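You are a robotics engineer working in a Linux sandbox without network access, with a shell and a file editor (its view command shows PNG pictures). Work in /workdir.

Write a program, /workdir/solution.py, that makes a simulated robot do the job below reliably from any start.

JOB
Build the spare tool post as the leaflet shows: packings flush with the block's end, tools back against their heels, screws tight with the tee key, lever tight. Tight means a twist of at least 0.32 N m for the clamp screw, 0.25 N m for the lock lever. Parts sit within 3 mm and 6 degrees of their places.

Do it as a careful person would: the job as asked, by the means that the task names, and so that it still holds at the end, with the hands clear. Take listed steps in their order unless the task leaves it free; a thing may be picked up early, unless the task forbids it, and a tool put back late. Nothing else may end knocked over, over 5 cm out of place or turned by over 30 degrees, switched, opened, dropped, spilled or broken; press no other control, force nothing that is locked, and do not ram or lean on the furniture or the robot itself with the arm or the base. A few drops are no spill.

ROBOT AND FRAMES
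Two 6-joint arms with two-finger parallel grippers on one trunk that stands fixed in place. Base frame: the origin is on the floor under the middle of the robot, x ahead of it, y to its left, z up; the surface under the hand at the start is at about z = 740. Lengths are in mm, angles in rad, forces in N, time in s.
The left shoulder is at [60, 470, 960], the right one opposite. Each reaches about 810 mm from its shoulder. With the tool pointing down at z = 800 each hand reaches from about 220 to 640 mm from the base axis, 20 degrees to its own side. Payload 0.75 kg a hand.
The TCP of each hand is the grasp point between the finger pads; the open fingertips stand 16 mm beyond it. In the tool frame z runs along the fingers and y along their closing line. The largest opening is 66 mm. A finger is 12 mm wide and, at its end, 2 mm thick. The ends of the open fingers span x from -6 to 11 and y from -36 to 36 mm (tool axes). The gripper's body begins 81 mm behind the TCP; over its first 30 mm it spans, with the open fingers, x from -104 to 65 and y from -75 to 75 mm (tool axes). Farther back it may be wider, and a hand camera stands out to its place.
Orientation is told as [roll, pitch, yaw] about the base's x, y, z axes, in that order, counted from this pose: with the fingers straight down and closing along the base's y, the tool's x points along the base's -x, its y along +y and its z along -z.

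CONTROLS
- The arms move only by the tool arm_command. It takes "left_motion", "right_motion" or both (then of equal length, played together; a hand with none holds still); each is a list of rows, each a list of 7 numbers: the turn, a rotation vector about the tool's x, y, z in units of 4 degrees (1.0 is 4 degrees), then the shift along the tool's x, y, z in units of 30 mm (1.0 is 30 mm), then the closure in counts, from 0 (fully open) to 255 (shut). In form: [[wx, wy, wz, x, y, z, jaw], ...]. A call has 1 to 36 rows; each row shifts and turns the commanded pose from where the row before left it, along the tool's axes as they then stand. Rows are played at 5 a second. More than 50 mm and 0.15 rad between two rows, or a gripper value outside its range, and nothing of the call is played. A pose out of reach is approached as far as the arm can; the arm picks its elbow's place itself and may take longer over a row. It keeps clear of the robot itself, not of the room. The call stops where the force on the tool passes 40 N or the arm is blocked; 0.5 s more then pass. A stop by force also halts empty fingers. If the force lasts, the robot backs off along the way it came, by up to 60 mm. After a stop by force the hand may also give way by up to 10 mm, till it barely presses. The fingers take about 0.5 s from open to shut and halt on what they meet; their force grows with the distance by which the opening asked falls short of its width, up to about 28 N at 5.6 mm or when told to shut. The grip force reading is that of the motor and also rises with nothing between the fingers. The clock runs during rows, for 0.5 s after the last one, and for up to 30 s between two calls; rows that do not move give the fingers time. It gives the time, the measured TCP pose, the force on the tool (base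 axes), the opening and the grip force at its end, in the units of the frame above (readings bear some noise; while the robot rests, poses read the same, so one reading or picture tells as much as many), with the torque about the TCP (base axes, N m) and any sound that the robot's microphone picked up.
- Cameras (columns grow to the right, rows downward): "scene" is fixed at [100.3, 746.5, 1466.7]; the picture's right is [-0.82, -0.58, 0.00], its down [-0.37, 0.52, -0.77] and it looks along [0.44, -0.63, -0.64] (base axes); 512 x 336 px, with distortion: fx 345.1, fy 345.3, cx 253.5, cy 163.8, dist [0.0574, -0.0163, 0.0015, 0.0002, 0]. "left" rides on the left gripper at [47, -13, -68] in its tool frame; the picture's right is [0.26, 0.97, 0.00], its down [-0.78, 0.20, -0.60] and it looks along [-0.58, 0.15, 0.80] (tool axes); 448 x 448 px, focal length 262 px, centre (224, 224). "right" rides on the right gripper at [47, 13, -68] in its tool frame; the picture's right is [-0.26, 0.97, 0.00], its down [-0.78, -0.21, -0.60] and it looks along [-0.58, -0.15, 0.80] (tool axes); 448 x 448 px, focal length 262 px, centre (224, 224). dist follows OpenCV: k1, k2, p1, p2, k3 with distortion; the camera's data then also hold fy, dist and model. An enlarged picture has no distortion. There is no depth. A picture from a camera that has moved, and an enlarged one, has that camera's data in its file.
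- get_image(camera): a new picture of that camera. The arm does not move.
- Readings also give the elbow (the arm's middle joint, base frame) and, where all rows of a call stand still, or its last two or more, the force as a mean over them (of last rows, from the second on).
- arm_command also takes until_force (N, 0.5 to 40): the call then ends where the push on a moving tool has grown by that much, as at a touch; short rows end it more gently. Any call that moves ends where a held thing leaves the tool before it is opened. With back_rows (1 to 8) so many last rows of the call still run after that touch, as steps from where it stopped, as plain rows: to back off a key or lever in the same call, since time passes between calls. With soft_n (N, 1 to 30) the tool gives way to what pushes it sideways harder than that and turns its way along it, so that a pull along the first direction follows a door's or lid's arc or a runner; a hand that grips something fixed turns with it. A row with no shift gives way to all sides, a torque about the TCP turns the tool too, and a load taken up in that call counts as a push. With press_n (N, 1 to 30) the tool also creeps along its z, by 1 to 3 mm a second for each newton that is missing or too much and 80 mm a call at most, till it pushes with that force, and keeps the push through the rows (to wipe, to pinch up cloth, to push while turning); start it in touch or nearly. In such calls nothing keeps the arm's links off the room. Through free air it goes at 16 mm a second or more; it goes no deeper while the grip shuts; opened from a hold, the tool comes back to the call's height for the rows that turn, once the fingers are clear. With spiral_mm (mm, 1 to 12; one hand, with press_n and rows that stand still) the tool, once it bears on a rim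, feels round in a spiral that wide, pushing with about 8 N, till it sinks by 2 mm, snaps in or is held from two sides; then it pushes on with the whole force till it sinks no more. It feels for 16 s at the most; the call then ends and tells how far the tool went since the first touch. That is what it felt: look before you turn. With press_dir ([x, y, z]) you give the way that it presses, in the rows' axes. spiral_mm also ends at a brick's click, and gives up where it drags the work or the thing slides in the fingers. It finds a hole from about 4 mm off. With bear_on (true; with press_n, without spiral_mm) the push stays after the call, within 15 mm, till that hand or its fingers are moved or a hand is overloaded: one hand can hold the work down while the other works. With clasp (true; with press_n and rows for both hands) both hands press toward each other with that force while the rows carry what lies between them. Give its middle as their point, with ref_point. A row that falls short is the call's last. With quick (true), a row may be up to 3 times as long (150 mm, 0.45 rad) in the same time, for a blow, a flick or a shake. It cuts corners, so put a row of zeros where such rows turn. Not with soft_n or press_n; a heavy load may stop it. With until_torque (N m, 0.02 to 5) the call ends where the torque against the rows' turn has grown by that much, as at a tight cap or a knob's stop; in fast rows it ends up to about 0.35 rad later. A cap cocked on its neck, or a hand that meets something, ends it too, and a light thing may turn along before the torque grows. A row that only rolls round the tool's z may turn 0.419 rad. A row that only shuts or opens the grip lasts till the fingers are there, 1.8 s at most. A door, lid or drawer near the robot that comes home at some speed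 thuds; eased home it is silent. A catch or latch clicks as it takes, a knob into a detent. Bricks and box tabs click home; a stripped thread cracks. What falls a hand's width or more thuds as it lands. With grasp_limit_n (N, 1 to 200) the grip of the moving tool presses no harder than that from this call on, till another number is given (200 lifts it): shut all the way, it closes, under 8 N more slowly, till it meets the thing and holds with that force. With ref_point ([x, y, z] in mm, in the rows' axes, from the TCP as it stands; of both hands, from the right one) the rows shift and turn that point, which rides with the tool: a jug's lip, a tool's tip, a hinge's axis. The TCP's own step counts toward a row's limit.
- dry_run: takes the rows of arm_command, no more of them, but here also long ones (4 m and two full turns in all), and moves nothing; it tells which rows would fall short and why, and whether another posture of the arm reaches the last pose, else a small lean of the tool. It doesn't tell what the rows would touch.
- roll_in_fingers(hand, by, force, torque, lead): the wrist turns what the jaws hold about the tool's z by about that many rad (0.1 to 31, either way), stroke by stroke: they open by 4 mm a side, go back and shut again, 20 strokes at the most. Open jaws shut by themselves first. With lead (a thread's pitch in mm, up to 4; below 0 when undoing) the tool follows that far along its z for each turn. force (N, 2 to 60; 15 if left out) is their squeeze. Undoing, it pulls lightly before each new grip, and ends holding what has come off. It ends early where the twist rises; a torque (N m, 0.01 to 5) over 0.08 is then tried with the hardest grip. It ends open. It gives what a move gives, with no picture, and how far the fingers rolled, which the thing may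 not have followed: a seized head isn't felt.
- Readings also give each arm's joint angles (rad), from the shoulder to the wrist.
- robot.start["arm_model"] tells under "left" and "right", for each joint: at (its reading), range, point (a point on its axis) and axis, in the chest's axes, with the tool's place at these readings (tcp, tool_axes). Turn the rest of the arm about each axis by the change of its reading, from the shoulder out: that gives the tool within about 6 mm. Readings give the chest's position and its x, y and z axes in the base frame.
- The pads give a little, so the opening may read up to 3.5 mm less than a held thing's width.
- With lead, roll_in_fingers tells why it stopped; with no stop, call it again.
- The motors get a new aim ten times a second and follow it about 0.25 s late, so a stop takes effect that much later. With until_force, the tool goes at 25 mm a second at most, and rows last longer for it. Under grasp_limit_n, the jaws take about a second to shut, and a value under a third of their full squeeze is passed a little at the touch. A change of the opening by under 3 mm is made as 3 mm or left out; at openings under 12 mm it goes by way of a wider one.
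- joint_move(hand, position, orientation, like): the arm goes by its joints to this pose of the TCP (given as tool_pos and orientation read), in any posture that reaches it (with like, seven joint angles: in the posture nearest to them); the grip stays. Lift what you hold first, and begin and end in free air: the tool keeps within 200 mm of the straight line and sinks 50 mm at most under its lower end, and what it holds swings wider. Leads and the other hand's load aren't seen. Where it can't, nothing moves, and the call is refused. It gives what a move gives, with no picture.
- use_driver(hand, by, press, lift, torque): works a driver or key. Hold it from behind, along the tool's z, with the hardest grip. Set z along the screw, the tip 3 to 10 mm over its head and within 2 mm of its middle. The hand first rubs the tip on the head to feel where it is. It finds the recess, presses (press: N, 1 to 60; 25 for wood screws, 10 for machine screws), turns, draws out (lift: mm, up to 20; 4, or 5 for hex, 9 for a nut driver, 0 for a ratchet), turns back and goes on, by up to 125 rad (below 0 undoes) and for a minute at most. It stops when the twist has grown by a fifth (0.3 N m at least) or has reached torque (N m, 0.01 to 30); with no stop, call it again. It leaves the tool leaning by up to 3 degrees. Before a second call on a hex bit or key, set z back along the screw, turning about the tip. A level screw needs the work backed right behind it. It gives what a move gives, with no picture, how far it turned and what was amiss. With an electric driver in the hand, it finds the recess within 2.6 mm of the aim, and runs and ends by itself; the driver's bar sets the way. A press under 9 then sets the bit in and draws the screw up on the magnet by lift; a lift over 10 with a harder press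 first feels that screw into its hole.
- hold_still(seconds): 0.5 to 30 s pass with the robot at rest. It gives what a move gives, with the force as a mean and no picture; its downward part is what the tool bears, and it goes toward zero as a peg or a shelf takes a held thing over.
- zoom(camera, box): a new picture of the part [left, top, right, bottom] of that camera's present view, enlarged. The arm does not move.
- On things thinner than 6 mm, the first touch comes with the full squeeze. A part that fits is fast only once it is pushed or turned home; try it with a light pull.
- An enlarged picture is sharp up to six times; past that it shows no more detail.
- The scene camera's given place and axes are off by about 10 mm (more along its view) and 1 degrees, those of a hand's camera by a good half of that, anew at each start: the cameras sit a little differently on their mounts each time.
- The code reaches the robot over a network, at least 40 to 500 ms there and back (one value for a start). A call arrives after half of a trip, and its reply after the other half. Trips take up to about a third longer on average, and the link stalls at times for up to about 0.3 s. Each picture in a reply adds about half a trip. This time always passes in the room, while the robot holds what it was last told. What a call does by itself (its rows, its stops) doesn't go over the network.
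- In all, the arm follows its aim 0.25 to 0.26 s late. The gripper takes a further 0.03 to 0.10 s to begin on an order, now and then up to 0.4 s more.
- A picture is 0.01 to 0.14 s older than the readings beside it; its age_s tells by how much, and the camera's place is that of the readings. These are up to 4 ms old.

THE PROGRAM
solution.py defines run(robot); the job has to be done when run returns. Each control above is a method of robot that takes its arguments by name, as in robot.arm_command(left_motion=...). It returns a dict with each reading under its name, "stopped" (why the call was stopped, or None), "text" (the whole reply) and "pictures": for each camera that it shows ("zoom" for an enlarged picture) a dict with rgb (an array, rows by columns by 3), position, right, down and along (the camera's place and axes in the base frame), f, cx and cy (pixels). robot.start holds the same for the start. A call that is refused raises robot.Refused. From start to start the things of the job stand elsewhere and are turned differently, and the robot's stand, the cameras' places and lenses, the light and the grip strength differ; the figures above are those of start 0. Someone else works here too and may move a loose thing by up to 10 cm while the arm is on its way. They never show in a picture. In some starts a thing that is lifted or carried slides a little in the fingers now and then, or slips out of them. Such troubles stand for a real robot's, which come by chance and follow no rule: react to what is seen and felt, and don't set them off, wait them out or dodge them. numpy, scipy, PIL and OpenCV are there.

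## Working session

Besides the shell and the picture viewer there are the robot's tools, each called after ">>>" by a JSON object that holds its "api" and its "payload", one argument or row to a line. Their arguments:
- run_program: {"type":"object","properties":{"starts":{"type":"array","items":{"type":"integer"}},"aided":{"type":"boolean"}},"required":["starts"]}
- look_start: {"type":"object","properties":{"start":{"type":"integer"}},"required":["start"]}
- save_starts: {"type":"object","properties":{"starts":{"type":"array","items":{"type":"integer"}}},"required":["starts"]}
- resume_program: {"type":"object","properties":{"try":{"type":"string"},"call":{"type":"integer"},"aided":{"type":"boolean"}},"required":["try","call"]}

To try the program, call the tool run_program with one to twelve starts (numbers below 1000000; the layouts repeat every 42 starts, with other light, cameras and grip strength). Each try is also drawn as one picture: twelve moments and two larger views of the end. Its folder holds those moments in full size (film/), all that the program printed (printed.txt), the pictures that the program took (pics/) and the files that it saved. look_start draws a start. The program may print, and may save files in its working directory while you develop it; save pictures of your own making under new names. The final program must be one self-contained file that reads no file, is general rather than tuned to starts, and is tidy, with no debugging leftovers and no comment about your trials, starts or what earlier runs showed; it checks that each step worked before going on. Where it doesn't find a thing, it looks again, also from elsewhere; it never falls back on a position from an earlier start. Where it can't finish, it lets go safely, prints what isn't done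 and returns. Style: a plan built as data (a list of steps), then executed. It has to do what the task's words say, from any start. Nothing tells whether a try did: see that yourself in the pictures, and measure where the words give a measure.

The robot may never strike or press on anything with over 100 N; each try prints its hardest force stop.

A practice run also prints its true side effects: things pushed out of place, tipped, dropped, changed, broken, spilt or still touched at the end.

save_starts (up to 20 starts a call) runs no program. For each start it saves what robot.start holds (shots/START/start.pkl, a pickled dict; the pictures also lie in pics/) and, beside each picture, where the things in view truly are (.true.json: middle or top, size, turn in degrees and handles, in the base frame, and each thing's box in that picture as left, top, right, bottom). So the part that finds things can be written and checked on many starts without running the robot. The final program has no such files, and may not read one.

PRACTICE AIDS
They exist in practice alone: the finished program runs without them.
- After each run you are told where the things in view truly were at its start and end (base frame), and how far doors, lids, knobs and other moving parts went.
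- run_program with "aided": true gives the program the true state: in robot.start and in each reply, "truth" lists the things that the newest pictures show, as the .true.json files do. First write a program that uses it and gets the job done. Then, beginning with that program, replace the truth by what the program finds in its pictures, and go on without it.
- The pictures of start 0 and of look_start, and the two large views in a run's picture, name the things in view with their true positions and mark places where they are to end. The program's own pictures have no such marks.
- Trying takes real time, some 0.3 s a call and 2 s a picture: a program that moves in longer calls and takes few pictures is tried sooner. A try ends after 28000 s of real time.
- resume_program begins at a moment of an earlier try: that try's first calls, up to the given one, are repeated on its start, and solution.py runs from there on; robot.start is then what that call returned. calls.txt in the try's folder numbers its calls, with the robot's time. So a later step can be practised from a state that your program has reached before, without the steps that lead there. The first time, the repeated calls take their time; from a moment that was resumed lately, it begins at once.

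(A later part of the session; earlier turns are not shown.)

>>> {"api": "run_program", "payload": {
  "starts": [253,254,256,259,262,264,266,268,270,290]
}}

```text
start 253: the program ran to its end; ended at 3264 s after 1438 calls; force stops 0; side effects: none; picture: runs/080_start253/film.png
truly, at the start (base frame, mm): bronze pivot sleeve middle [318.0, 27.0, 764.0], turned 170.0 degrees; seating ring middle [374.0, -84.0, 744.0], turned 79.0 degrees; slotted tool block middle [363.0, 148.0, 761.0], turned 24.0 degrees; heeled packing middle [421.0, 425.0, 748.0], turned 73.0 degrees; green lathe tool middle [731.0, 282.0, 746.0], turned -29.0 degrees; heeled packing middle [339.0, 325.0, 748.0], turned 136.0 degrees; green lathe tool middle [503.0, 311.0, 746.0], turned -60.0 degrees; tall post collar middle [328.0, -252.0, 754.0], turned 21.0 degrees; brass thrust washer middle [373.0, -180.0, 762.0], turned -55.0 degrees; clamp screw middle [504.0, -311.0, 745.0], turned -159.0 degrees; clamp screw middle [460.0, -343.0, 745.0], turned -81.0 degrees; clamp screw middle [345.0, -383.0, 745.0], turned 144.0 degrees; clamp screw middle [412.0, -492.0, 745.0], turned -95.0 degrees; lock lever middle [601.0, -270.0, 751.0], turned 164.0 degrees; washer peg middle [373.0, -180.0, 752.0], turned -55.0 degrees; screw block middle [400.0, -330.0, 751.0], turned -90.0 degrees
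truly, at the end (base frame, mm): bronze pivot sleeve middle [510.0, -21.0, 818.0], turned 77.0 degrees; seating ring middle [510.0, -21.0, 798.0], turned -92.0 degrees; slotted tool block middle [510.0, -20.0, 823.0], turned 90.0 degrees; heeled packing middle [496.0, 1.0, 820.0], turned -90.0 degrees; green lathe tool middle [506.0, -41.0, 823.0], turned 90.0 degrees; heeled packing middle [523.0, -42.0, 820.0], turned 91.0 degrees; green lathe tool middle [514.0, 2.0, 823.0], turned -89.0 degrees; tall post collar middle [510.0, -20.0, 858.0], turned -41.0 degrees; brass thrust washer middle [510.0, -20.0, 874.0], turned -118.0 degrees; clamp screw middle [496.0, 1.0, 844.0], turned -151.0 degrees; clamp screw middle [496.0, -41.0, 844.0], turned -159.0 degrees; clamp screw middle [524.0, -41.0, 844.0], turned -89.0 degrees; lock lever middle [512.0, -47.0, 899.0], turned -177.0 degrees; red tee key middle [520.0, -398.0, 799.0], turned -89.0 degrees; screw block middle [400.0, -330.0, 751.0], turned -90.0 degrees; packing rest middle [400.0, 310.0, 747.0], turned -90.0 degrees
0 s: calibrate the arms on the slide
98 s: find the parts
145 s: bring the parts within reach
145 s: put the sleeve on
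235 s: put the ring on
320 s: put the block on
401 s: put packing 1 in
512 s: put packing 2 in
704 s: put tool 1 in
836 s: put tool 2 in
    the tool is not in the fingers
1044 s: run screw 1 down
1338 s: run screw 2 down
1611 s: run screw 3 down
2026 s: run screw 4 down
2292 s: check slot 1
2299 s: check slot 2
2312 s: look at the socket of screw 1
2320 s: look at the socket of screw 2
2322 s: look at the socket of screw 3
2325 s: look at the socket of screw 4
2327 s: tighten screw 1
2466 s: tighten screw 2
2515 s: tighten screw 3
2566 s: tighten screw 4
2623 s: put the key back
2672 s: square the block
2703 s: put the collar on
2774 s: put the washer on
2859 s: run the lever down
2979 s: tighten the lever
3253 s: take the hands away
The tool post is built.

start 254: the program ran to its end; ended at 2925 s after 1332 calls; force stops 0; side effects: none; picture: runs/080_start254/film.png
truly, at the start (base frame, mm): seating ring middle [418.0, 291.0, 744.0], turned 42.0 degrees; slotted tool block middle [311.0, 159.0, 761.0], turned -125.0 degrees; heeled packing middle [313.0, 408.0, 758.0], turned -132.0 degrees; green lathe tool middle [499.0, 500.0, 746.0], turned 163.0 degrees; heeled packing middle [270.0, 300.0, 748.0], turned 148.0 degrees; green lathe tool middle [510.0, 351.0, 746.0], turned 136.0 degrees; tall post collar middle [451.0, 201.0, 754.0], turned -41.0 degrees; brass thrust washer middle [383.0, -95.0, 762.0], turned -57.0 degrees; clamp screw middle [312.0, -7.0, 745.0], turned 110.0 degrees; clamp screw middle [433.0, -240.0, 745.0], turned -59.0 degrees; clamp screw middle [288.0, -202.0, 745.0], turned 133.0 degrees; clamp screw middle [269.0, -139.0, 745.0], turned 43.0 degrees; lock lever middle [555.0, -114.0, 751.0],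 turned -61.0 degrees; washer peg middle [383.0, -95.0, 752.0], turned -57.0 degrees; packing rest middle [303.0, 427.0, 747.0], turned -59.0 degrees; screw block middle [350.0, -230.0, 751.0], turned -90.0 degrees
truly, at the end (base frame, mm): slotted tool block middle [460.0, 80.0, 823.0], turned -90.0 degrees; heeled packing middle [447.0, 102.0, 820.0], turned -88.0 degrees; green lathe tool middle [456.0, 59.0, 823.0], turned 90.0 degrees; heeled packing middle [473.0, 59.0, 820.0], turned 92.0 degrees; green lathe tool middle [464.0, 101.0, 823.0], turned -89.0 degrees; tall post collar middle [460.0, 80.0, 858.0], turned -71.0 degrees; brass thrust washer middle [460.0, 80.0, 874.0], turned -135.0 degrees; clamp screw middle [446.0, 101.0, 844.0], turned -143.0 degrees; clamp screw middle [446.0, 59.0, 844.0], turned -94.0 degrees; clamp screw middle [474.0, 59.0, 844.0], turned -66.0 degrees; lock lever middle [480.0, 63.0, 899.0], turned -130.0 degrees; packing rest middle [303.0, 427.0, 747.0], turned -59.0 degrees; screw block middle [350.0, -230.0, 751.0], turned -90.0 degrees; red tee key middle [632.0, -302.0, 799.0], turned -97.0 degrees; key block middle [631.0, -303.0, 757.0], turned -96.0 degrees; washer peg middle [383.0, -95.0, 752.0], turned -57.0 degrees
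0 s: calibrate the arms on the slide
97 s: find the parts
144 s: bring the parts within reach
144 s: put the sleeve on
237 s: put the ring on
308 s: put the block on
391 s: put packing 1 in
520 s: put packing 2 in
701 s: put tool 1 in
810 s: put tool 2 in
914 s: run screw 1 down
1167 s: run screw 2 down
1463 s: run screw 3 down
1772 s: run screw 4 down
2091 s: check slot 1
2101 s: check slot 2
2114 s: look at the socket of screw 1
2126 s: look at the socket of screw 2
2128 s: look at the socket of screw 3
2130 s: look at the socket of screw 4
2132 s: tighten screw 1
2244 s: tighten screw 2
2300 s: tighten screw 3
2348 s: tighten screw 4
2400 s: put the key back
2474 s: square the block
2508 s: put the collar on
2563 s: put the washer on
2631 s: run the lever down
2826 s: tighten the lever
2914 s: take the hands away
The tool post is built.

start 256: the program ran to its end; ended at 3788 s after 1434 calls; force stops 0; side effects: none; picture: runs/080_start256/film.png
truly, at the start (base frame, mm): bronze pivot sleeve middle [542.0, 260.0, 764.0], turned 172.0 degrees; seating ring middle [372.0, 184.0, 744.0], turned 14.0 degrees; slotted tool block middle [615.0, 236.0, 761.0], turned -170.0 degrees; heeled packing middle [460.0, 421.0, 748.0], turned 159.0 degrees; green lathe tool middle [644.0, 507.0, 746.0], turned 136.0 degrees; heeled packing middle [344.0, 391.0, 748.0], turned -9.0 degrees; green lathe tool middle [612.0, 414.0, 746.0], turned -115.0 degrees; tall post collar middle [594.0, -153.0, 754.0], turned 171.0 degrees; brass thrust washer middle [525.0, -175.0, 762.0], turned -79.0 degrees; clamp screw middle [372.0, 76.0, 745.0], turned -21.0 degrees; clamp screw middle [367.0, -20.0, 745.0], turned 176.0 degrees; clamp screw middle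 [491.0, -120.0, 745.0], turned -154.0 degrees; clamp screw middle [428.0, -292.0, 745.0], turned 30.0 degrees; lock lever middle [626.0, -86.0, 751.0], turned 2.0 degrees; screw block middle [400.0, -180.0, 751.0], turned -90.0 degrees; washer peg middle [525.0, -175.0, 752.0], turned -79.0 degrees
truly, at the end (base frame, mm): bronze pivot sleeve middle [510.0, 129.0, 818.0], turned -146.0 degrees; seating ring middle [510.0, 129.0, 798.0], turned -92.0 degrees; slotted tool block middle [510.0, 130.0, 823.0], turned 91.0 degrees; heeled packing middle [496.0, 151.0, 820.0], turned -89.0 degrees; green lathe tool middle [507.0, 109.0, 823.0], turned 91.0 degrees; heeled packing middle [523.0, 109.0, 820.0], turned 93.0 degrees; green lathe tool middle [512.0, 151.0, 823.0], turned -89.0 degrees; tall post collar middle [510.0, 130.0, 858.0], turned -146.0 degrees; brass thrust washer middle [510.0, 130.0, 874.0], turned -88.0 degrees; clamp screw middle [496.0, 151.0, 844.0], turned 114.0 degrees; clamp screw middle [496.0, 109.0, 844.0], turned -111.0 degrees; clamp screw middle [524.0, 151.0, 844.0], turned 127.0 degrees; clamp screw middle [524.0, 109.0, 844.0], turned -102.0 degrees; lock lever middle [483.0, 130.0, 899.0], turned 91.0 degrees; packing rest middle [400.0, 460.0, 747.0], turned -90.0 degrees; screw block middle [400.0, -180.0, 751.0], turned -90.0 degrees
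0 s: calibrate the arms on the slide
106 s: find the parts
205 s: bring the parts within reach
205 s: put the sleeve on
290 s: put the ring on
376 s: put the block on
492 s: put packing 1 in
649 s: put packing 2 in
798 s: put tool 1 in
963 s: put tool 2 in
1082 s: run screw 1 down
1393 s: run screw 2 down
1715 s: run screw 3 down
    the left arm does not get where it is sent
2097 s: run screw 4 down
2704 s: check slot 1
2713 s: check slot 2
2718 s: look at the socket of screw 1
2729 s: look at the socket of screw 2
2732 s: look at the socket of screw 3
2736 s: look at the socket of screw 4
2739 s: tighten screw 1
2851 s: tighten screw 2
2907 s: tighten screw 3
2958 s: tighten screw 4
3034 s: put the key back
3129 s: square the block
3172 s: put the collar on
3314 s: put the washer on
3402 s: run the lever down
3690 s: tighten the lever
3776 s: take the hands away
The tool post is built.

start 259: the program ran to its end; ended at 4599 s after 1851 calls; force stops 0; side effects: none; picture: runs/080_start259/film.png
truly, at the start (base frame, mm): bronze pivot sleeve middle [593.0, -220.0, 764.0], turned -105.0 degrees; seating ring middle [526.0, 167.0, 744.0], turned -57.0 degrees; slotted tool block middle [407.0, 139.0, 761.0], turned 87.0 degrees; heeled packing middle [452.0, 349.0, 748.0], turned 98.0 degrees; green lathe tool middle [658.0, 256.0, 746.0], turned 159.0 degrees; heeled packing middle [461.0, 255.0, 759.0], turned 42.0 degrees; green lathe tool middle [552.0, 327.0, 746.0], turned 4.0 degrees; tall post collar middle [476.0, -392.0, 754.0], turned 105.0 degrees; brass thrust washer middle [493.0, -314.0, 762.0], turned -60.0 degrees; clamp screw middle [326.0, -281.0, 745.0], turned 135.0 degrees; clamp screw middle [327.0, -215.0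, 745.0], turned 168.0 degrees; clamp screw middle [399.0, -257.0, 745.0], turned -71.0 degrees; clamp screw middle [327.0, -457.0, 745.0], turned -63.0 degrees; lock lever middle [590.0, -333.0, 762.0], turned -118.0 degrees; packing rest middle [469.0, 296.0, 747.0], turned -101.0 degrees; screw block middle [400.0, -380.0, 751.0], turned -90.0 degrees
truly, at the end (base frame, mm): slotted tool block middle [510.0, -70.0, 823.0], turned 90.0 degrees; heeled packing middle [522.0, -92.0, 820.0], turned 91.0 degrees; green lathe tool middle [513.0, -49.0, 823.0], turned -88.0 degrees; green lathe tool middle [506.0, -91.0, 823.0], turned 89.0 degrees; tall post collar middle [510.0, -70.0, 858.0], turned 115.0 degrees; brass thrust washer middle [510.0, -70.0, 874.0], turned -127.0 degrees; clamp screw middle [496.0, -91.0, 844.0], turned -127.0 degrees; clamp screw middle [496.0, -49.0, 844.0], turned 175.0 degrees; clamp screw middle [524.0, -92.0, 844.0], turned -99.0 degrees; lock lever middle [536.0, -64.0, 899.0], turned -77.0 degrees; screw block middle [400.0, -380.0, 751.0], turned -90.0 degrees; red tee key middle [596.0, -438.0, 799.0], turned -65.0 degrees; washer peg middle [493.0, -314.0, 752.0], turned -60.0 degrees; packing rest middle [468.0, 297.0, 747.0], turned -101.0 degrees; key block middle [595.0, -438.0, 757.0], turned -66.0 degrees
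0 s: calibrate the arms on the slide
102 s: find the parts
161 s: bring the parts within reach
161 s: put the sleeve on
273 s: put the ring on
429 s: put the block on
550 s: put packing 1 in
740 s: put packing 2 in
954 s: put tool 1 in
1269 s: put tool 2 in
1508 s: run screw 1 down
1826 s: run screw 2 down
2112 s: run screw 3 down
3060 s: run screw 4 down
3387 s: check slot 1
3440 s: check slot 2
3449 s: look at the socket of screw 1
3454 s: look at the socket of screw 2
3457 s: look at the socket of screw 3
3460 s: look at the socket of screw 4
3464 s: tighten screw 1
3567 s: tighten screw 2
3630 s: tighten screw 3
3871 s: tighten screw 4
3929 s: put the key back
3984 s: square the block
4027 s: put the collar on
4102 s: put the washer on
4187 s: run the lever down
4362 s: tighten the lever
4587 s: take the hands away
The tool post is built.

start 262: the program ran to its end; ended at 3293 s after 1387 calls; force stops 0; side effects: none; picture: runs/080_start262/film.png
truly, at the start (base frame, mm): bronze pivot sleeve middle [333.0, -15.0, 764.0], turned -115.0 degrees; seating ring middle [590.0, 132.0, 744.0], turned 29.0 degrees; slotted tool block middle [469.0, 221.0, 761.0], turned 24.0 degrees; heeled packing middle [281.0, 448.0, 748.0], turned 68.0 degrees; green lathe tool middle [479.0, 519.0, 746.0], turned 7.0 degrees; heeled packing middle [371.0, 395.0, 758.0], turned 107.0 degrees; green lathe tool middle [327.0, 237.0, 746.0], turned 98.0 degrees; tall post collar middle [595.0, 13.0, 754.0], turned -141.0 degrees; brass thrust washer middle [559.0, -164.0, 762.0], turned -61.0 degrees; clamp screw middle [356.0, -126.0, 745.0], turned -107.0 degrees; clamp screw middle [393.0, -179.0, 745.0], turned 175.0 degrees; clamp screw middle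 [475.0, -201.0, 745.0], turned -119.0 degrees; clamp screw middle [416.0, -309.0, 745.0], turned -149.0 degrees; lock lever middle [693.0, -170.0, 751.0], turned -102.0 degrees; screw block middle [350.0, -280.0, 751.0], turned -90.0 degrees; red tee key middle [537.0, -321.0, 799.0], turned -109.0 degrees
truly, at the end (base frame, mm): bronze pivot sleeve middle [460.0, 30.0, 818.0], turned -24.0 degrees; seating ring middle [460.0, 29.0, 798.0], turned -93.0 degrees; slotted tool block middle [460.0, 30.0, 823.0], turned 90.0 degrees; heeled packing middle [474.0, 8.0, 820.0], turned 90.0 degrees; green lathe tool middle [458.0, 8.0, 823.0], turned 90.0 degrees; heeled packing middle [449.0, 51.0, 820.0], turned -90.0 degrees; green lathe tool middle [466.0, 51.0, 823.0], turned -91.0 degrees; tall post collar middle [460.0, 30.0, 858.0], turned -158.0 degrees; brass thrust washer middle [460.0, 30.0, 874.0], turned -36.0 degrees; clamp screw middle [446.0, 51.0, 844.0], turned 119.0 degrees; clamp screw middle [446.0, 9.0, 844.0], turned -107.0 degrees; clamp screw middle [474.0, 51.0, 844.0], turned 138.0 degrees; clamp screw middle [474.0, 9.0, 844.0], turned -76.0 degrees; lock lever middle [485.0, 21.0, 899.0], turned -110.0 degrees; packing rest middle [331.0, 385.0, 747.0], turned -71.0 degrees; red tee key middle [538.0, -323.0, 799.0], turned -109.0 degrees
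0 s: calibrate the arms on the slide
106 s: find the parts
186 s: bring the parts within reach
186 s: put the sleeve on
276 s: put the ring on
359 s: put the block on
455 s: put packing 1 in
585 s: put packing 2 in
769 s: put tool 1 in
949 s: put tool 2 in
1130 s: run screw 1 down
1460 s: run screw 2 down
1760 s: run screw 3 down
2105 s: run screw 4 down
2386 s: check slot 1
2394 s: check slot 2
2398 s: look at the socket of screw 1
2407 s: look at the socket of screw 2
2410 s: look at the socket of screw 3
2413 s: look at the socket of screw 4
2416 s: tighten screw 1
2506 s: tighten screw 2
2566 s: tighten screw 3
2630 s: tighten screw 4
2692 s: put the key back
2745 s: square the block
2789 s: put the collar on
2873 s: put the washer on
2948 s: run the lever down
3231 s: tighten the lever
3282 s: take the hands away
The tool post is built.

start 264: the program ran to its end; ended at 4574 s after 1979 calls; force stops 0; side effects: none; picture: runs/080_start264/film.png
truly, at the start (base frame, mm): bronze pivot sleeve middle [438.0, 110.0, 764.0], turned 110.0 degrees; seating ring middle [648.0, 205.0, 744.0], turned -173.0 degrees; slotted tool block middle [545.0, 233.0, 761.0], turned -3.0 degrees; heeled packing middle [444.0, 473.0, 748.0], turned -1.0 degrees; green lathe tool middle [723.0, 391.0, 746.0], turned -48.0 degrees; heeled packing middle [469.0, 307.0, 762.0], turned -80.0 degrees; green lathe tool middle [613.0, 361.0, 746.0], turned -92.0 degrees; tall post collar middle [435.0, -99.0, 754.0], turned 117.0 degrees; brass thrust washer middle [569.0, -197.0, 762.0], turned -87.0 degrees; clamp screw middle [367.0, -125.0, 745.0], turned -100.0 degrees; clamp screw middle [393.0, -199.0, 745.0], turned -3.0 degrees; clamp screw middle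 [369.0, -293.0, 745.0], turned -103.0 degrees; clamp screw middle [460.0, -427.0, 745.0], turned -130.0 degrees; lock lever middle [667.0, -215.0, 751.0], turned 121.0 degrees; packing rest middle [465.0, 332.0, 747.0], turned -80.0 degrees; screw block middle [450.0, -280.0, 751.0], turned -90.0 degrees
truly, at the end (base frame, mm): seating ring middle [560.0, 30.0, 798.0], turned -91.0 degrees; slotted tool block middle [560.0, 30.0, 823.0], turned 91.0 degrees; heeled packing middle [574.0, 8.0, 820.0], turned 91.0 degrees; green lathe tool middle [558.0, 9.0, 823.0], turned 89.0 degrees; heeled packing middle [549.0, 53.0, 820.0], turned -89.0 degrees; green lathe tool middle [565.0, 51.0, 823.0], turned -91.0 degrees; tall post collar middle [560.0, 30.0, 858.0], turned 110.0 degrees; brass thrust washer middle [560.0, 30.0, 874.0], turned -42.0 degrees; clamp screw middle [546.0, 51.0, 844.0], turned 137.0 degrees; clamp screw middle [547.0, 9.0, 844.0], turned -150.0 degrees; clamp screw middle [575.0, 9.0, 844.0], turned -127.0 degrees; lock lever middle [565.0, 4.0, 899.0], turned -169.0 degrees; red tee key middle [531.0, -336.0, 799.0], turned 76.0 degrees; packing rest middle [465.0, 332.0, 747.0], turned -80.0 degrees; screw block middle [450.0, -280.0, 751.0], turned -90.0 degrees; key block middle [530.0, -335.0, 757.0], turned -105.0 degrees
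0 s: calibrate the arms on the slide
104 s: find the parts
155 s: bring the parts within reach
155 s: put the sleeve on
264 s: put the ring on
429 s: put the block on
516 s: put packing 1 in
619 s: put packing 2 in
814 s: put tool 1 in
944 s: put tool 2 in
1116 s: run screw 1 down
1414 s: run screw 2 down
1917 s: run screw 3 down
2430 s: run screw 4 down
    the screw is not in the fingers
3114 s: check slot 1
3182 s: check slot 2
    the tool is not seen in its place
3367 s: look at the socket of screw 1
3378 s: look at the socket of screw 2
3380 s: look at the socket of screw 3
3383 s: look at the socket of screw 4
3390 s: tighten screw 1
3518 s: tighten screw 2
3562 s: tighten screw 3
3612 s: tighten screw 4
3954 s: put the key back
4044 s: square the block
4087 s: put the collar on
4172 s: put the washer on
4263 s: run the lever down
4442 s: tighten the lever
4563 s: take the hands away
The tool post is built.

start 266: the program ran to its end; ended at 3571 s after 1700 calls; force stops 0; side effects: none; picture: runs/080_start266/film.png
truly, at the start (base frame, mm): bronze pivot sleeve middle [512.0, 459.0, 764.0], turned -79.0 degrees; seating ring middle [355.0, 96.0, 744.0], turned -41.0 degrees; slotted tool block middle [415.0, 242.0, 761.0], turned 41.0 degrees; heeled packing middle [343.0, 460.0, 756.0], turned 130.0 degrees; green lathe tool middle [595.0, 473.0, 746.0], turned 113.0 degrees; heeled packing middle [369.0, 334.0, 748.0], turned 112.0 degrees; green lathe tool middle [530.0, 382.0, 746.0], turned -114.0 degrees; tall post collar middle [557.0, -247.0, 754.0], turned -94.0 degrees; brass thrust washer middle [476.0, -163.0, 762.0], turned -72.0 degrees; clamp screw middle [379.0, 15.0, 745.0], turned 47.0 degrees; clamp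 screw middle [457.0, -85.0, 745.0], turned -169.0 degrees; clamp screw middle [325.0, -207.0, 745.0], turned -87.0 degrees; clamp screw middle [399.0, -360.0, 745.0], turned -112.0 degrees; lock lever middle [591.0, -166.0, 751.0], turned -137.0 degrees; washer peg middle [476.0, -163.0, 752.0], turned -72.0 degrees; screw block middle [400.0, -230.0, 751.0], turned -90.0 degrees
truly, at the end (base frame, mm): seating ring middle [510.0, 80.0, 798.0], turned -92.0 degrees; slotted tool block middle [510.0, 80.0, 823.0], turned 90.0 degrees; heeled packing middle [496.0, 102.0, 820.0], turned -87.0 degrees; green lathe tool middle [506.0, 60.0, 823.0], turned 90.0 degrees; heeled packing middle [522.0, 60.0, 820.0], turned 91.0 degrees; green lathe tool middle [513.0, 103.0, 823.0], turned -86.0 degrees; tall post collar middle [510.0, 80.0, 858.0], turned -67.0 degrees; brass thrust washer middle [510.0, 80.0, 874.0], turned -133.0 degrees; clamp screw middle [495.0, 101.0, 844.0], turned 106.0 degrees; clamp screw middle [496.0, 59.0, 844.0], turned 157.0 degrees; clamp screw middle [523.0, 101.0, 844.0], turned 114.0 degrees; clamp screw middle [524.0, 59.0, 844.0], turned -152.0 degrees; lock lever middle [483.0, 81.0, 899.0], turned 87.0 degrees; packing rest middle [394.0, 440.0, 747.0], turned -94.0 degrees; screw block middle [400.0, -230.0, 751.0], turned -90.0 degrees; red tee key middle [681.0, -294.0, 799.0], turned -69.0 degrees
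0 s: calibrate the arms on the slide
88 s: find the parts
132 s: bring the parts within reach
132 s: put the sleeve on
225 s: put the ring on
309 s: put the block on
402 s: put packing 1 in
495 s: put packing 2 in
663 s: put tool 1 in
817 s: put tool 2 in
919 s: run screw 1 down
1164 s: run screw 2 down
1506 s: run screw 3 down
1822 s: run screw 4 down
2335 s: check slot 1
2346 s: check slot 2
2358 s: look at the socket of screw 1
2367 s: look at the socket of screw 2
2369 s: look at the socket of screw 3
2371 s: look at the socket of screw 4
2374 s: tighten screw 1
2493 s: tighten screw 2
2545 s: tighten screw 3
2579 s: tighten screw 4
2791 s: put the key back
2867 s: square the block
2906 s: put the collar on
2975 s: put the washer on
3055 s: run the lever down
    the lever is not in the fingers
    the lever is not seen in the fingers
3462 s: tighten the lever
    the lever is not in the fingers
3562 s: take the hands away
The tool post is built.

start 268: the program ran to its end; ended at 4326 s after 1660 calls; force stops 1, the hardest at 43 N; side effects: none; picture: runs/080_start268/film.png
truly, at the start (base frame, mm): bronze pivot sleeve middle [480.0, 186.0, 764.0], turned -124.0 degrees; seating ring middle [547.0, 130.0, 744.0], turned 70.0 degrees; slotted tool block middle [294.0, 182.0, 761.0], turned -154.0 degrees; heeled packing middle [258.0, 378.0, 758.0], turned -59.0 degrees; green lathe tool middle [513.0, 551.0, 746.0], turned -75.0 degrees; heeled packing middle [223.0, 292.0, 751.0], turned 106.0 degrees; green lathe tool middle [476.0, 329.0, 746.0], turned 114.0 degrees; tall post collar middle [519.0, -298.0, 754.0], turned -149.0 degrees; brass thrust washer middle [401.0, -154.0, 762.0], turned -103.0 degrees; clamp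 screw middle [296.0, -79.0, 745.0], turned 108.0 degrees; clamp screw middle [288.0, -217.0, 745.0], turned 74.0 degrees; clamp screw middle [327.0, -236.0, 761.0], turned -84.0 degrees; clamp screw middle [304.0, -369.0, 745.0], turned -123.0 degrees; lock lever middle [611.0, -201.0, 751.0], turned 163.0 degrees; washer peg middle [401.0, -154.0, 752.0], turned -103.0 degrees; screw block middle [325.0, -214.0, 751.0], turned -84.0 degrees
truly, at the end (base frame, mm): bronze pivot sleeve middle [410.0, 80.0, 818.0], turned -143.0 degrees; seating ring middle [410.0, 80.0, 798.0], turned -90.0 degrees; slotted tool block middle [410.0, 80.0, 823.0], turned -90.0 degrees; heeled packing middle [399.0, 101.0, 820.0], turned -90.0 degrees; green lathe tool middle [408.0, 59.0, 823.0], turned 89.0 degrees; heeled packing middle [424.0, 59.0, 820.0], turned 91.0 degrees; green lathe tool middle [416.0, 101.0, 823.0], turned -90.0 degrees; tall post collar middle [519.0, -298.0, 754.0], turned -149.0 degrees; brass thrust washer middle [412.0, -152.0, 762.0], turned -83.0 degrees; clamp screw middle [396.0, 59.0, 844.0], turned -44.0 degrees; clamp screw middle [424.0, 101.0, 844.0], turned 127.0 degrees; clamp screw middle [396.0, 101.0, 844.0], turned -116.0 degrees; lock lever middle [611.0, -201.0, 751.0], turned 163.0 degrees; key block middle [401.0, -360.0, 757.0], turned -89.0 degrees; packing rest middle [277.0, 344.0, 747.0], turned -119.0 degrees; screw block middle [324.0, -214.0, 751.0], turned -84.0 degrees
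0 s: calibrate the arms on the slide
114 s: find the parts
208 s: bring the parts within reach
208 s: put the sleeve on
289 s: put the ring on
374 s: put the block on
470 s: put packing 1 in
649 s: put packing 2 in
857 s: put tool 1 in
1066 s: put tool 2 in
1200 s: run screw 1 down
1508 s: run screw 2 down
1902 s: run screw 3 down
2246 s: run screw 4 down
2569 s: check slot 1
2654 s: check slot 2
2670 s: look at the socket of screw 1
2683 s: look at the socket of screw 2
2686 s: look at the socket of screw 3
2689 s: look at the socket of screw 4
2692 s: tighten screw 1
    the key is not in the fingers
    the key is not where it was
    the left arm was stopped: stopped in row 5 (left hand): the force on the tool passed its limit at 43 N (the readings are from after the stop); the commanded pose is now the measured one
    the left wrist would have to swing round
    the key is not seen in the fingers
    the key is not seen in the fingers
    the key is not where it was
    the key is not where it was
    the key is not where it was
Not done: tighten screw 1; tighten screw 2; tighten screw 3; tighten screw 4; put the key back; square the block; put the collar on; put the washer on; run the lever down; tighten the lever; take the hands away

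start 270: the program ran to its end; ended at 3785 s after 1701 calls; force stops 0; side effects: none; picture: runs/080_start270/film.png
truly, at the start (base frame, mm): bronze pivot sleeve middle [369.0, -152.0, 764.0], turned 75.0 degrees; seating ring middle [355.0, 144.0, 744.0], turned -58.0 degrees; slotted tool block middle [455.0, 129.0, 761.0], turned 70.0 degrees; heeled packing middle [340.0, 341.0, 748.0], turned -46.0 degrees; green lathe tool middle [562.0, 402.0, 746.0], turned 167.0 degrees; heeled packing middle [463.0, 317.0, 756.0], turned -71.0 degrees; green lathe tool middle [561.0, 235.0, 746.0], turned 155.0 degrees; tall post collar middle [340.0, -305.0, 754.0], turned 170.0 degrees; brass thrust washer middle [474.0, -255.0, 762.0], turned -54.0 degrees; clamp screw middle [368.0, -106.0, 745.0], turned -169.0 degrees; clamp screw middle [372.0, -232.0, 745.0], turned -168.0 degrees; clamp screw middle [495.0, -394.0, 745.0], turned 50.0 degrees; clamp screw middle [547.0, -345.0, 745.0], turned -142.0 degrees; lock lever middle [653.0, -281.0, 751.0], turned -55.0 degrees; washer peg middle [474.0, -255.0, 752.0], turned -54.0 degrees; screw block middle [400.0, -330.0, 751.0], turned -90.0 degrees
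truly, at the end (base frame, mm): seating ring middle [510.0, -21.0, 798.0], turned -93.0 degrees; slotted tool block middle [510.0, -20.0, 823.0], turned 91.0 degrees; heeled packing middle [523.0, -42.0, 820.0], turned 90.0 degrees; green lathe tool middle [506.0, -42.0, 823.0], turned 90.0 degrees; heeled packing middle [495.0, 2.0, 820.0], turned -90.0 degrees; green lathe tool middle [512.0, 1.0, 823.0], turned -89.0 degrees; tall post collar middle [510.0, -20.0, 858.0], turned 157.0 degrees; brass thrust washer middle [510.0, -20.0, 874.0], turned -132.0 degrees; clamp screw middle [496.0, 1.0, 844.0], turned -172.0 degrees; clamp screw middle [496.0, -41.0, 844.0], turned -109.0 degrees; clamp screw middle [524.0, 1.0, 844.0], turned 100.0 degrees; clamp screw middle [524.0, -41.0, 844.0], turned -73.0 degrees; lock lever middle [532.0, -35.0, 899.0], turned -125.0 degrees; screw block middle [400.0, -330.0, 751.0], turned -90.0 degrees; packing rest middle [415.0, 323.0, 747.0], turned -111.0 degrees; washer peg middle [474.0, -255.0, 752.0], turned -54.0 degrees
0 s: calibrate the arms on the slide
100 s: find the parts
174 s: bring the parts within reach
174 s: put the sleeve on
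243 s: put the ring on
326 s: put the block on
412 s: put packing 1 in
562 s: put packing 2 in
    the packing is not in the fingers
805 s: put tool 1 in
988 s: put tool 2 in
    the tool is not in the fingers
    the tool is not in the fingers
1379 s: run screw 1 down
1708 s: run screw 2 down
1998 s: run screw 3 down
2381 s: run screw 4 down
2655 s: check slot 1
2663 s: check slot 2
2667 s: look at the socket of screw 1
2675 s: look at the socket of screw 2
2684 s: look at the socket of screw 3
2694 s: look at the socket of screw 4
2704 s: tighten screw 1
2860 s: tighten screw 2
2922 s: tighten screw 3
2976 s: tighten screw 4
3032 s: put the key back
3143 s: square the block
3177 s: put the collar on
    the collar is not in the fingers
3291 s: put the washer on
3360 s: run the lever down
3566 s: tighten the lever
3774 s: take the hands away
The tool post is built.

start 290: the program did not end by itself; ended at 3120 s after 1387 calls; force stops 0; side effects: none; picture: runs/080_start290/film.png
truly, at the start (base frame, mm): bronze pivot sleeve middle [533.0, -236.0, 764.0], turned -152.0 degrees; seating ring middle [542.0, 128.0, 744.0], turned -4.0 degrees; slotted tool block middle [290.0, -100.0, 761.0], turned -104.0 degrees; heeled packing middle [304.0, 269.0, 748.0], turned -161.0 degrees; green lathe tool middle [576.0, 269.0, 746.0], turned 168.0 degrees; heeled packing middle [264.0, 47.0, 746.0], turned 149.0 degrees; green lathe tool middle [443.0, 220.0, 746.0], turned 130.0 degrees; tall post collar middle [314.0, -314.0, 754.0], turned -168.0 degrees; brass thrust washer middle [387.0, -369.0, 762.0], turned -74.0 degrees; clamp screw middle [292.0, -430.0, 745.0], turned 156.0 degrees; clamp screw middle [385.0, -504.0, 745.0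], turned -131.0 degrees; clamp screw middle [298.0, -519.0, 745.0], turned -138.0 degrees; clamp screw middle [260.0, -492.0, 745.0], turned 81.0 degrees; lock lever middle [534.0, -434.0, 751.0], turned 13.0 degrees; packing rest middle [304.0, 25.0, 747.0], turned -112.0 degrees; washer peg middle [387.0, -369.0, 752.0], turned -74.0 degrees
truly, at the end (base frame, mm): slotted tool block middle [460.0, -170.0, 823.0], turned 91.0 degrees; heeled packing middle [447.0, -148.0, 820.0], turned -89.0 degrees; green lathe tool middle [457.0, -191.0, 823.0], turned 91.0 degrees; green lathe tool middle [464.0, -149.0, 823.0], turned -90.0 degrees; tall post collar middle [460.0, -170.0, 858.0], turned 125.0 degrees; brass thrust washer middle [460.0, -170.0, 874.0], turned -148.0 degrees; lock lever middle [534.0, -434.0, 751.0], turned 13.0 degrees; red tee key middle [604.0, -581.0, 799.0], turned -102.0 degrees; key block middle [604.0, -581.0, 757.0], turned -102.0 degrees; washer peg middle [388.0, -369.0, 752.0], turned -74.0 degrees; screw block middle [356.0, -502.0, 751.0], turned -91.0 degrees; packing rest middle [304.0, 25.0, 747.0], turned -112.0 degrees; tool post leaflet middle [775.0, -100.0, 873.0], turned -86.0 degrees
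0 s: calibrate the arms on the slide
94 s: find the parts
184 s: bring the parts within reach
184 s: put the sleeve on
265 s: put the ring on
413 s: put the block on
498 s: put packing 1 in
601 s: put packing 2 in
    the packing is not in the fingers
935 s: put tool 1 in
    the tool is not in the fingers
1144 s: put tool 2 in
1287 s: run screw 1 down
1544 s: run screw 2 down
1867 s: run screw 3 down
2222 s: run screw 4 down
2491 s: check slot 1
2527 s: check slot 2
2534 s: look at the socket of screw 1
2539 s: look at the socket of screw 2
2541 s: look at the socket of screw 3
2543 s: look at the socket of screw 4
2546 s: tighten screw 1
2641 s: tighten screw 2
2683 s: tighten screw 3
2728 s: tighten screw 4
2774 s: put the key back
2881 s: square the block
2920 s: put the collar on
    the collar is not in the fingers
3030 s: put the washer on
3111 s: run the lever down
```

```bash
cd /workdir; cmp solution.py final_v3.py && echo same; wc solution.py; ls runs | tail -15; ls runs/080_start290 runs/080_start268; tail -30 runs/080_start290/printed.txt; echo ------; tail -40 runs/080_start268/printed.txt
```

```text
same
  2727  17074 133929 solution.py
076_start164
077_start164
078_start164
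079_start210
079_start222
080_start253
080_start254
080_start256
080_start259
080_start262
080_start264
080_start266
080_start268
080_start270
080_start290
runs/080_start268:
calls.txt
film
film.png
pics
printed.txt
solution.py

runs/080_start290:
calls.txt
film
film.png
pics
printed.txt
solution.py
184 s: bring the parts within reach
184 s: put the sleeve on
265 s: put the ring on
413 s: put the block on
498 s: put packing 1 in
601 s: put packing 2 in
    the packing is not in the fingers
935 s: put tool 1 in
    the tool is not in the fingers
1144 s: put tool 2 in
1287 s: run screw 1 down
1544 s: run screw 2 down
1867 s: run screw 3 down
2222 s: run screw 4 down
2491 s: check slot 1
2527 s: check slot 2
2534 s: look at the socket of screw 1
2539 s: look at the socket of screw 2
2541 s: look at the socket of screw 3
2543 s: look at the socket of screw 4
2546 s: tighten screw 1
2641 s: tighten screw 2
2683 s: tighten screw 3
2728 s: tighten screw 4
2774 s: put the key back
2881 s: square the block
2920 s: put the collar on
    the collar is not in the fingers
3030 s: put the washer on
3111 s: run the lever down
------
0 s: calibrate the arms on the slide
114 s: find the parts
208 s: bring the parts within reach
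208 s: put the sleeve on
289 s: put the ring on
374 s: put the block on
470 s: put packing 1 in
649 s: put packing 2 in
857 s: put tool 1 in
1066 s: put tool 2 in
1200 s: run screw 1 down
1508 s: run screw 2 down
1902 s: run screw 3 down
2246 s: run screw 4 down
2569 s: check slot 1
2654 s: check slot 2
2670 s: look at the socket of screw 1
2683 s: look at the socket of screw 2
2686 s: look at the socket of screw 3
2689 s: look at the socket of screw 4
2692 s: tighten screw 1
    the key is not in the fingers
    the key is not where it was
    the left arm was stopped: stopped in row 5 (left hand): the force on the tool passed its limit at 43 N (the readings are from after the stop); the commanded pose is now the measured one
    the left wrist would have to swing round
    the key is not seen in the fingers
    the key is not seen in the fingers
    the key is not where it was
    the key is not where it was
    the key is not where it was
Not done: tighten screw 1; tighten screw 2; tighten screw 3; tighten screw 4; put the key back; square the block; put the collar on; put the washer on; run the lever down; tighten the lever; take the hands away
```

View /workdir/runs/080_start268/film.png

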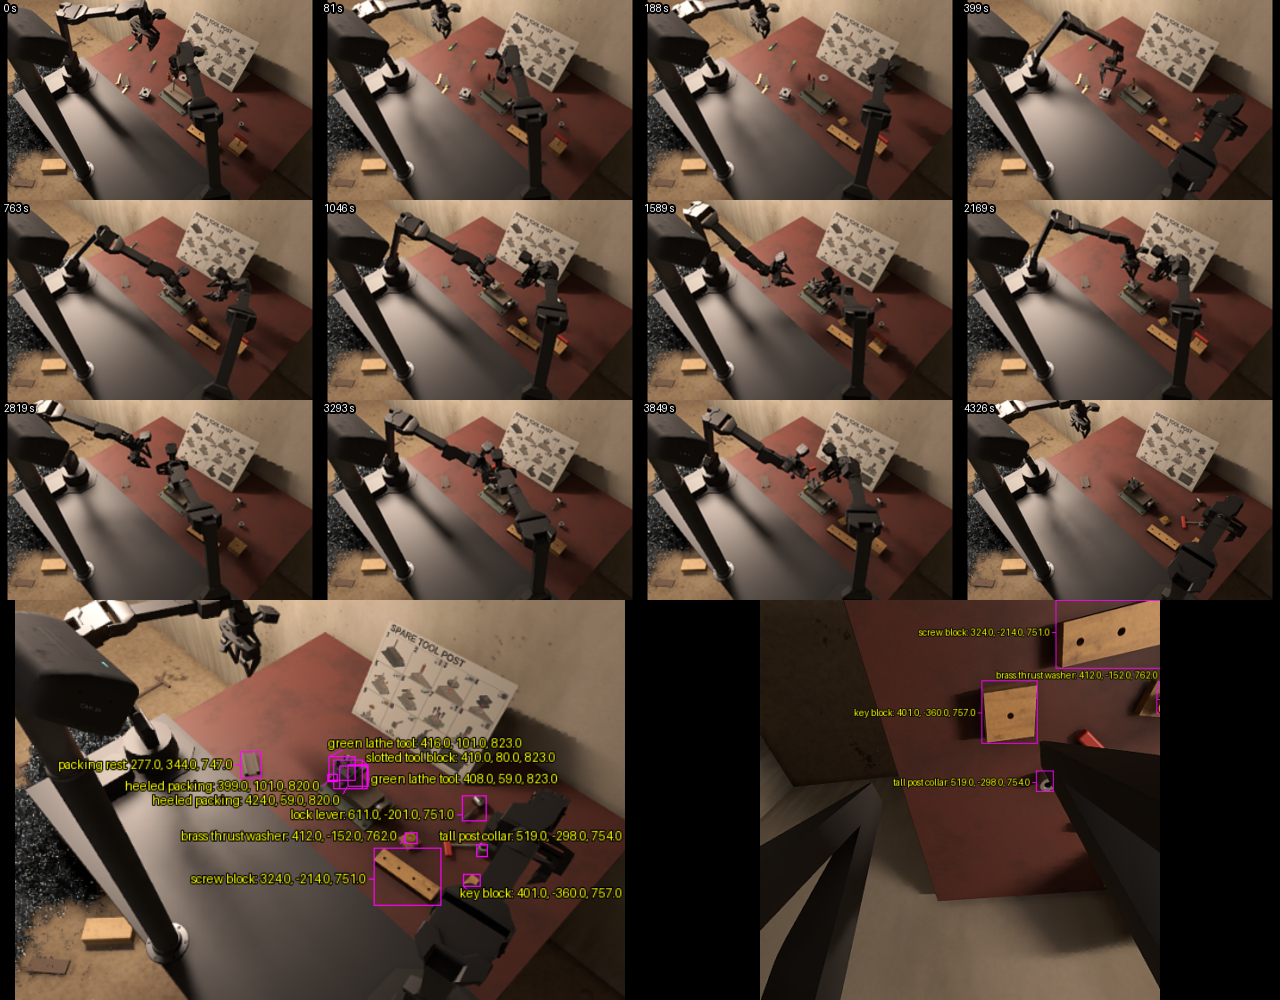

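```bash
cd /workdir; tail -8 runs/080_start290/calls.txt | cut -c1-300; for d in runs/080_*; do echo $d $(wc -l < $d/calls.txt) $(ls $d/pics | wc -l) $(stat -c %y $d/calls.txt | cut -c12-19) $(stat -c %y $d/solution.py | cut -c12-19) $(stat -c %y $d/printed.txt | cut -c12-19); done; nproc; free -g; grep -n "def run_lever\|def lever\|run the lever down" solution.py; grep -n "while " solution.py
```

```text
1380 3108.0 s arm_command
1381 3110.6 s arm_command
1382 3110.8 s zoom
1383 3110.9 s zoom
1384 3115.4 s arm_command
1385 3115.5 s zoom
1386 3119.3 s arm_command
1387 3119.4 s zoom
runs/080_start253 1438 560 00:00:00 18:19:51 19:07:26
runs/080_start254 1332 558 00:00:00 18:20:31 19:04:06
runs/080_start256 1434 560 00:00:00 18:19:50 19:11:36
runs/080_start259 1851 626 00:00:00 18:20:09 19:26:19
runs/080_start262 1387 562 00:00:00 18:19:50 19:09:20
runs/080_start264 1979 648 00:00:00 18:19:51 19:24:25
runs/080_start266 1700 640 00:00:00 18:20:30 19:13:09
runs/080_start268 1660 658 00:00:00 18:20:09 19:36:53
runs/080_start270 1701 674 00:00:00 18:20:13 19:12:21
runs/080_start290 1387 612 00:00:00 18:20:11 19:05:10
2
               total        used        free      shared  buff/cache   available
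Mem:               3           0           3           0           0           3
Swap:              0           0           0
514:def lever_shape():
848:def leverage(side, q):
2515:def run_lever_down(cell, lever):
2645:    ('run the lever down', put_on_lever),
700:        while len(found) < count and scores.max(initial=0) > 0.15:
915:        """The commanded pose that holds the joints at q while they turn in these directions."""
1539:            while self.costs[a, :, g].min() < np.inf and not self.check(a, g):
1548:        while (total := self.costs.min(1) + extra).min() < np.inf:
1583:    while True:
1789:    """Tells whether, with these two grasps, each hand can come and go while the other one holds the thing."""
1820:        while True:
1827:            while to_go and (sums := links[a, g] + to_go.pop()[1 - a]).min() < lasts[a, g]:
2236:    """Turns a head with strokes of the wrist while it sinks by so much, and on for some more mm of thread."""
2374:    while angle < span and effort < 1:
2536:    while angle < span and effort < 1:
```

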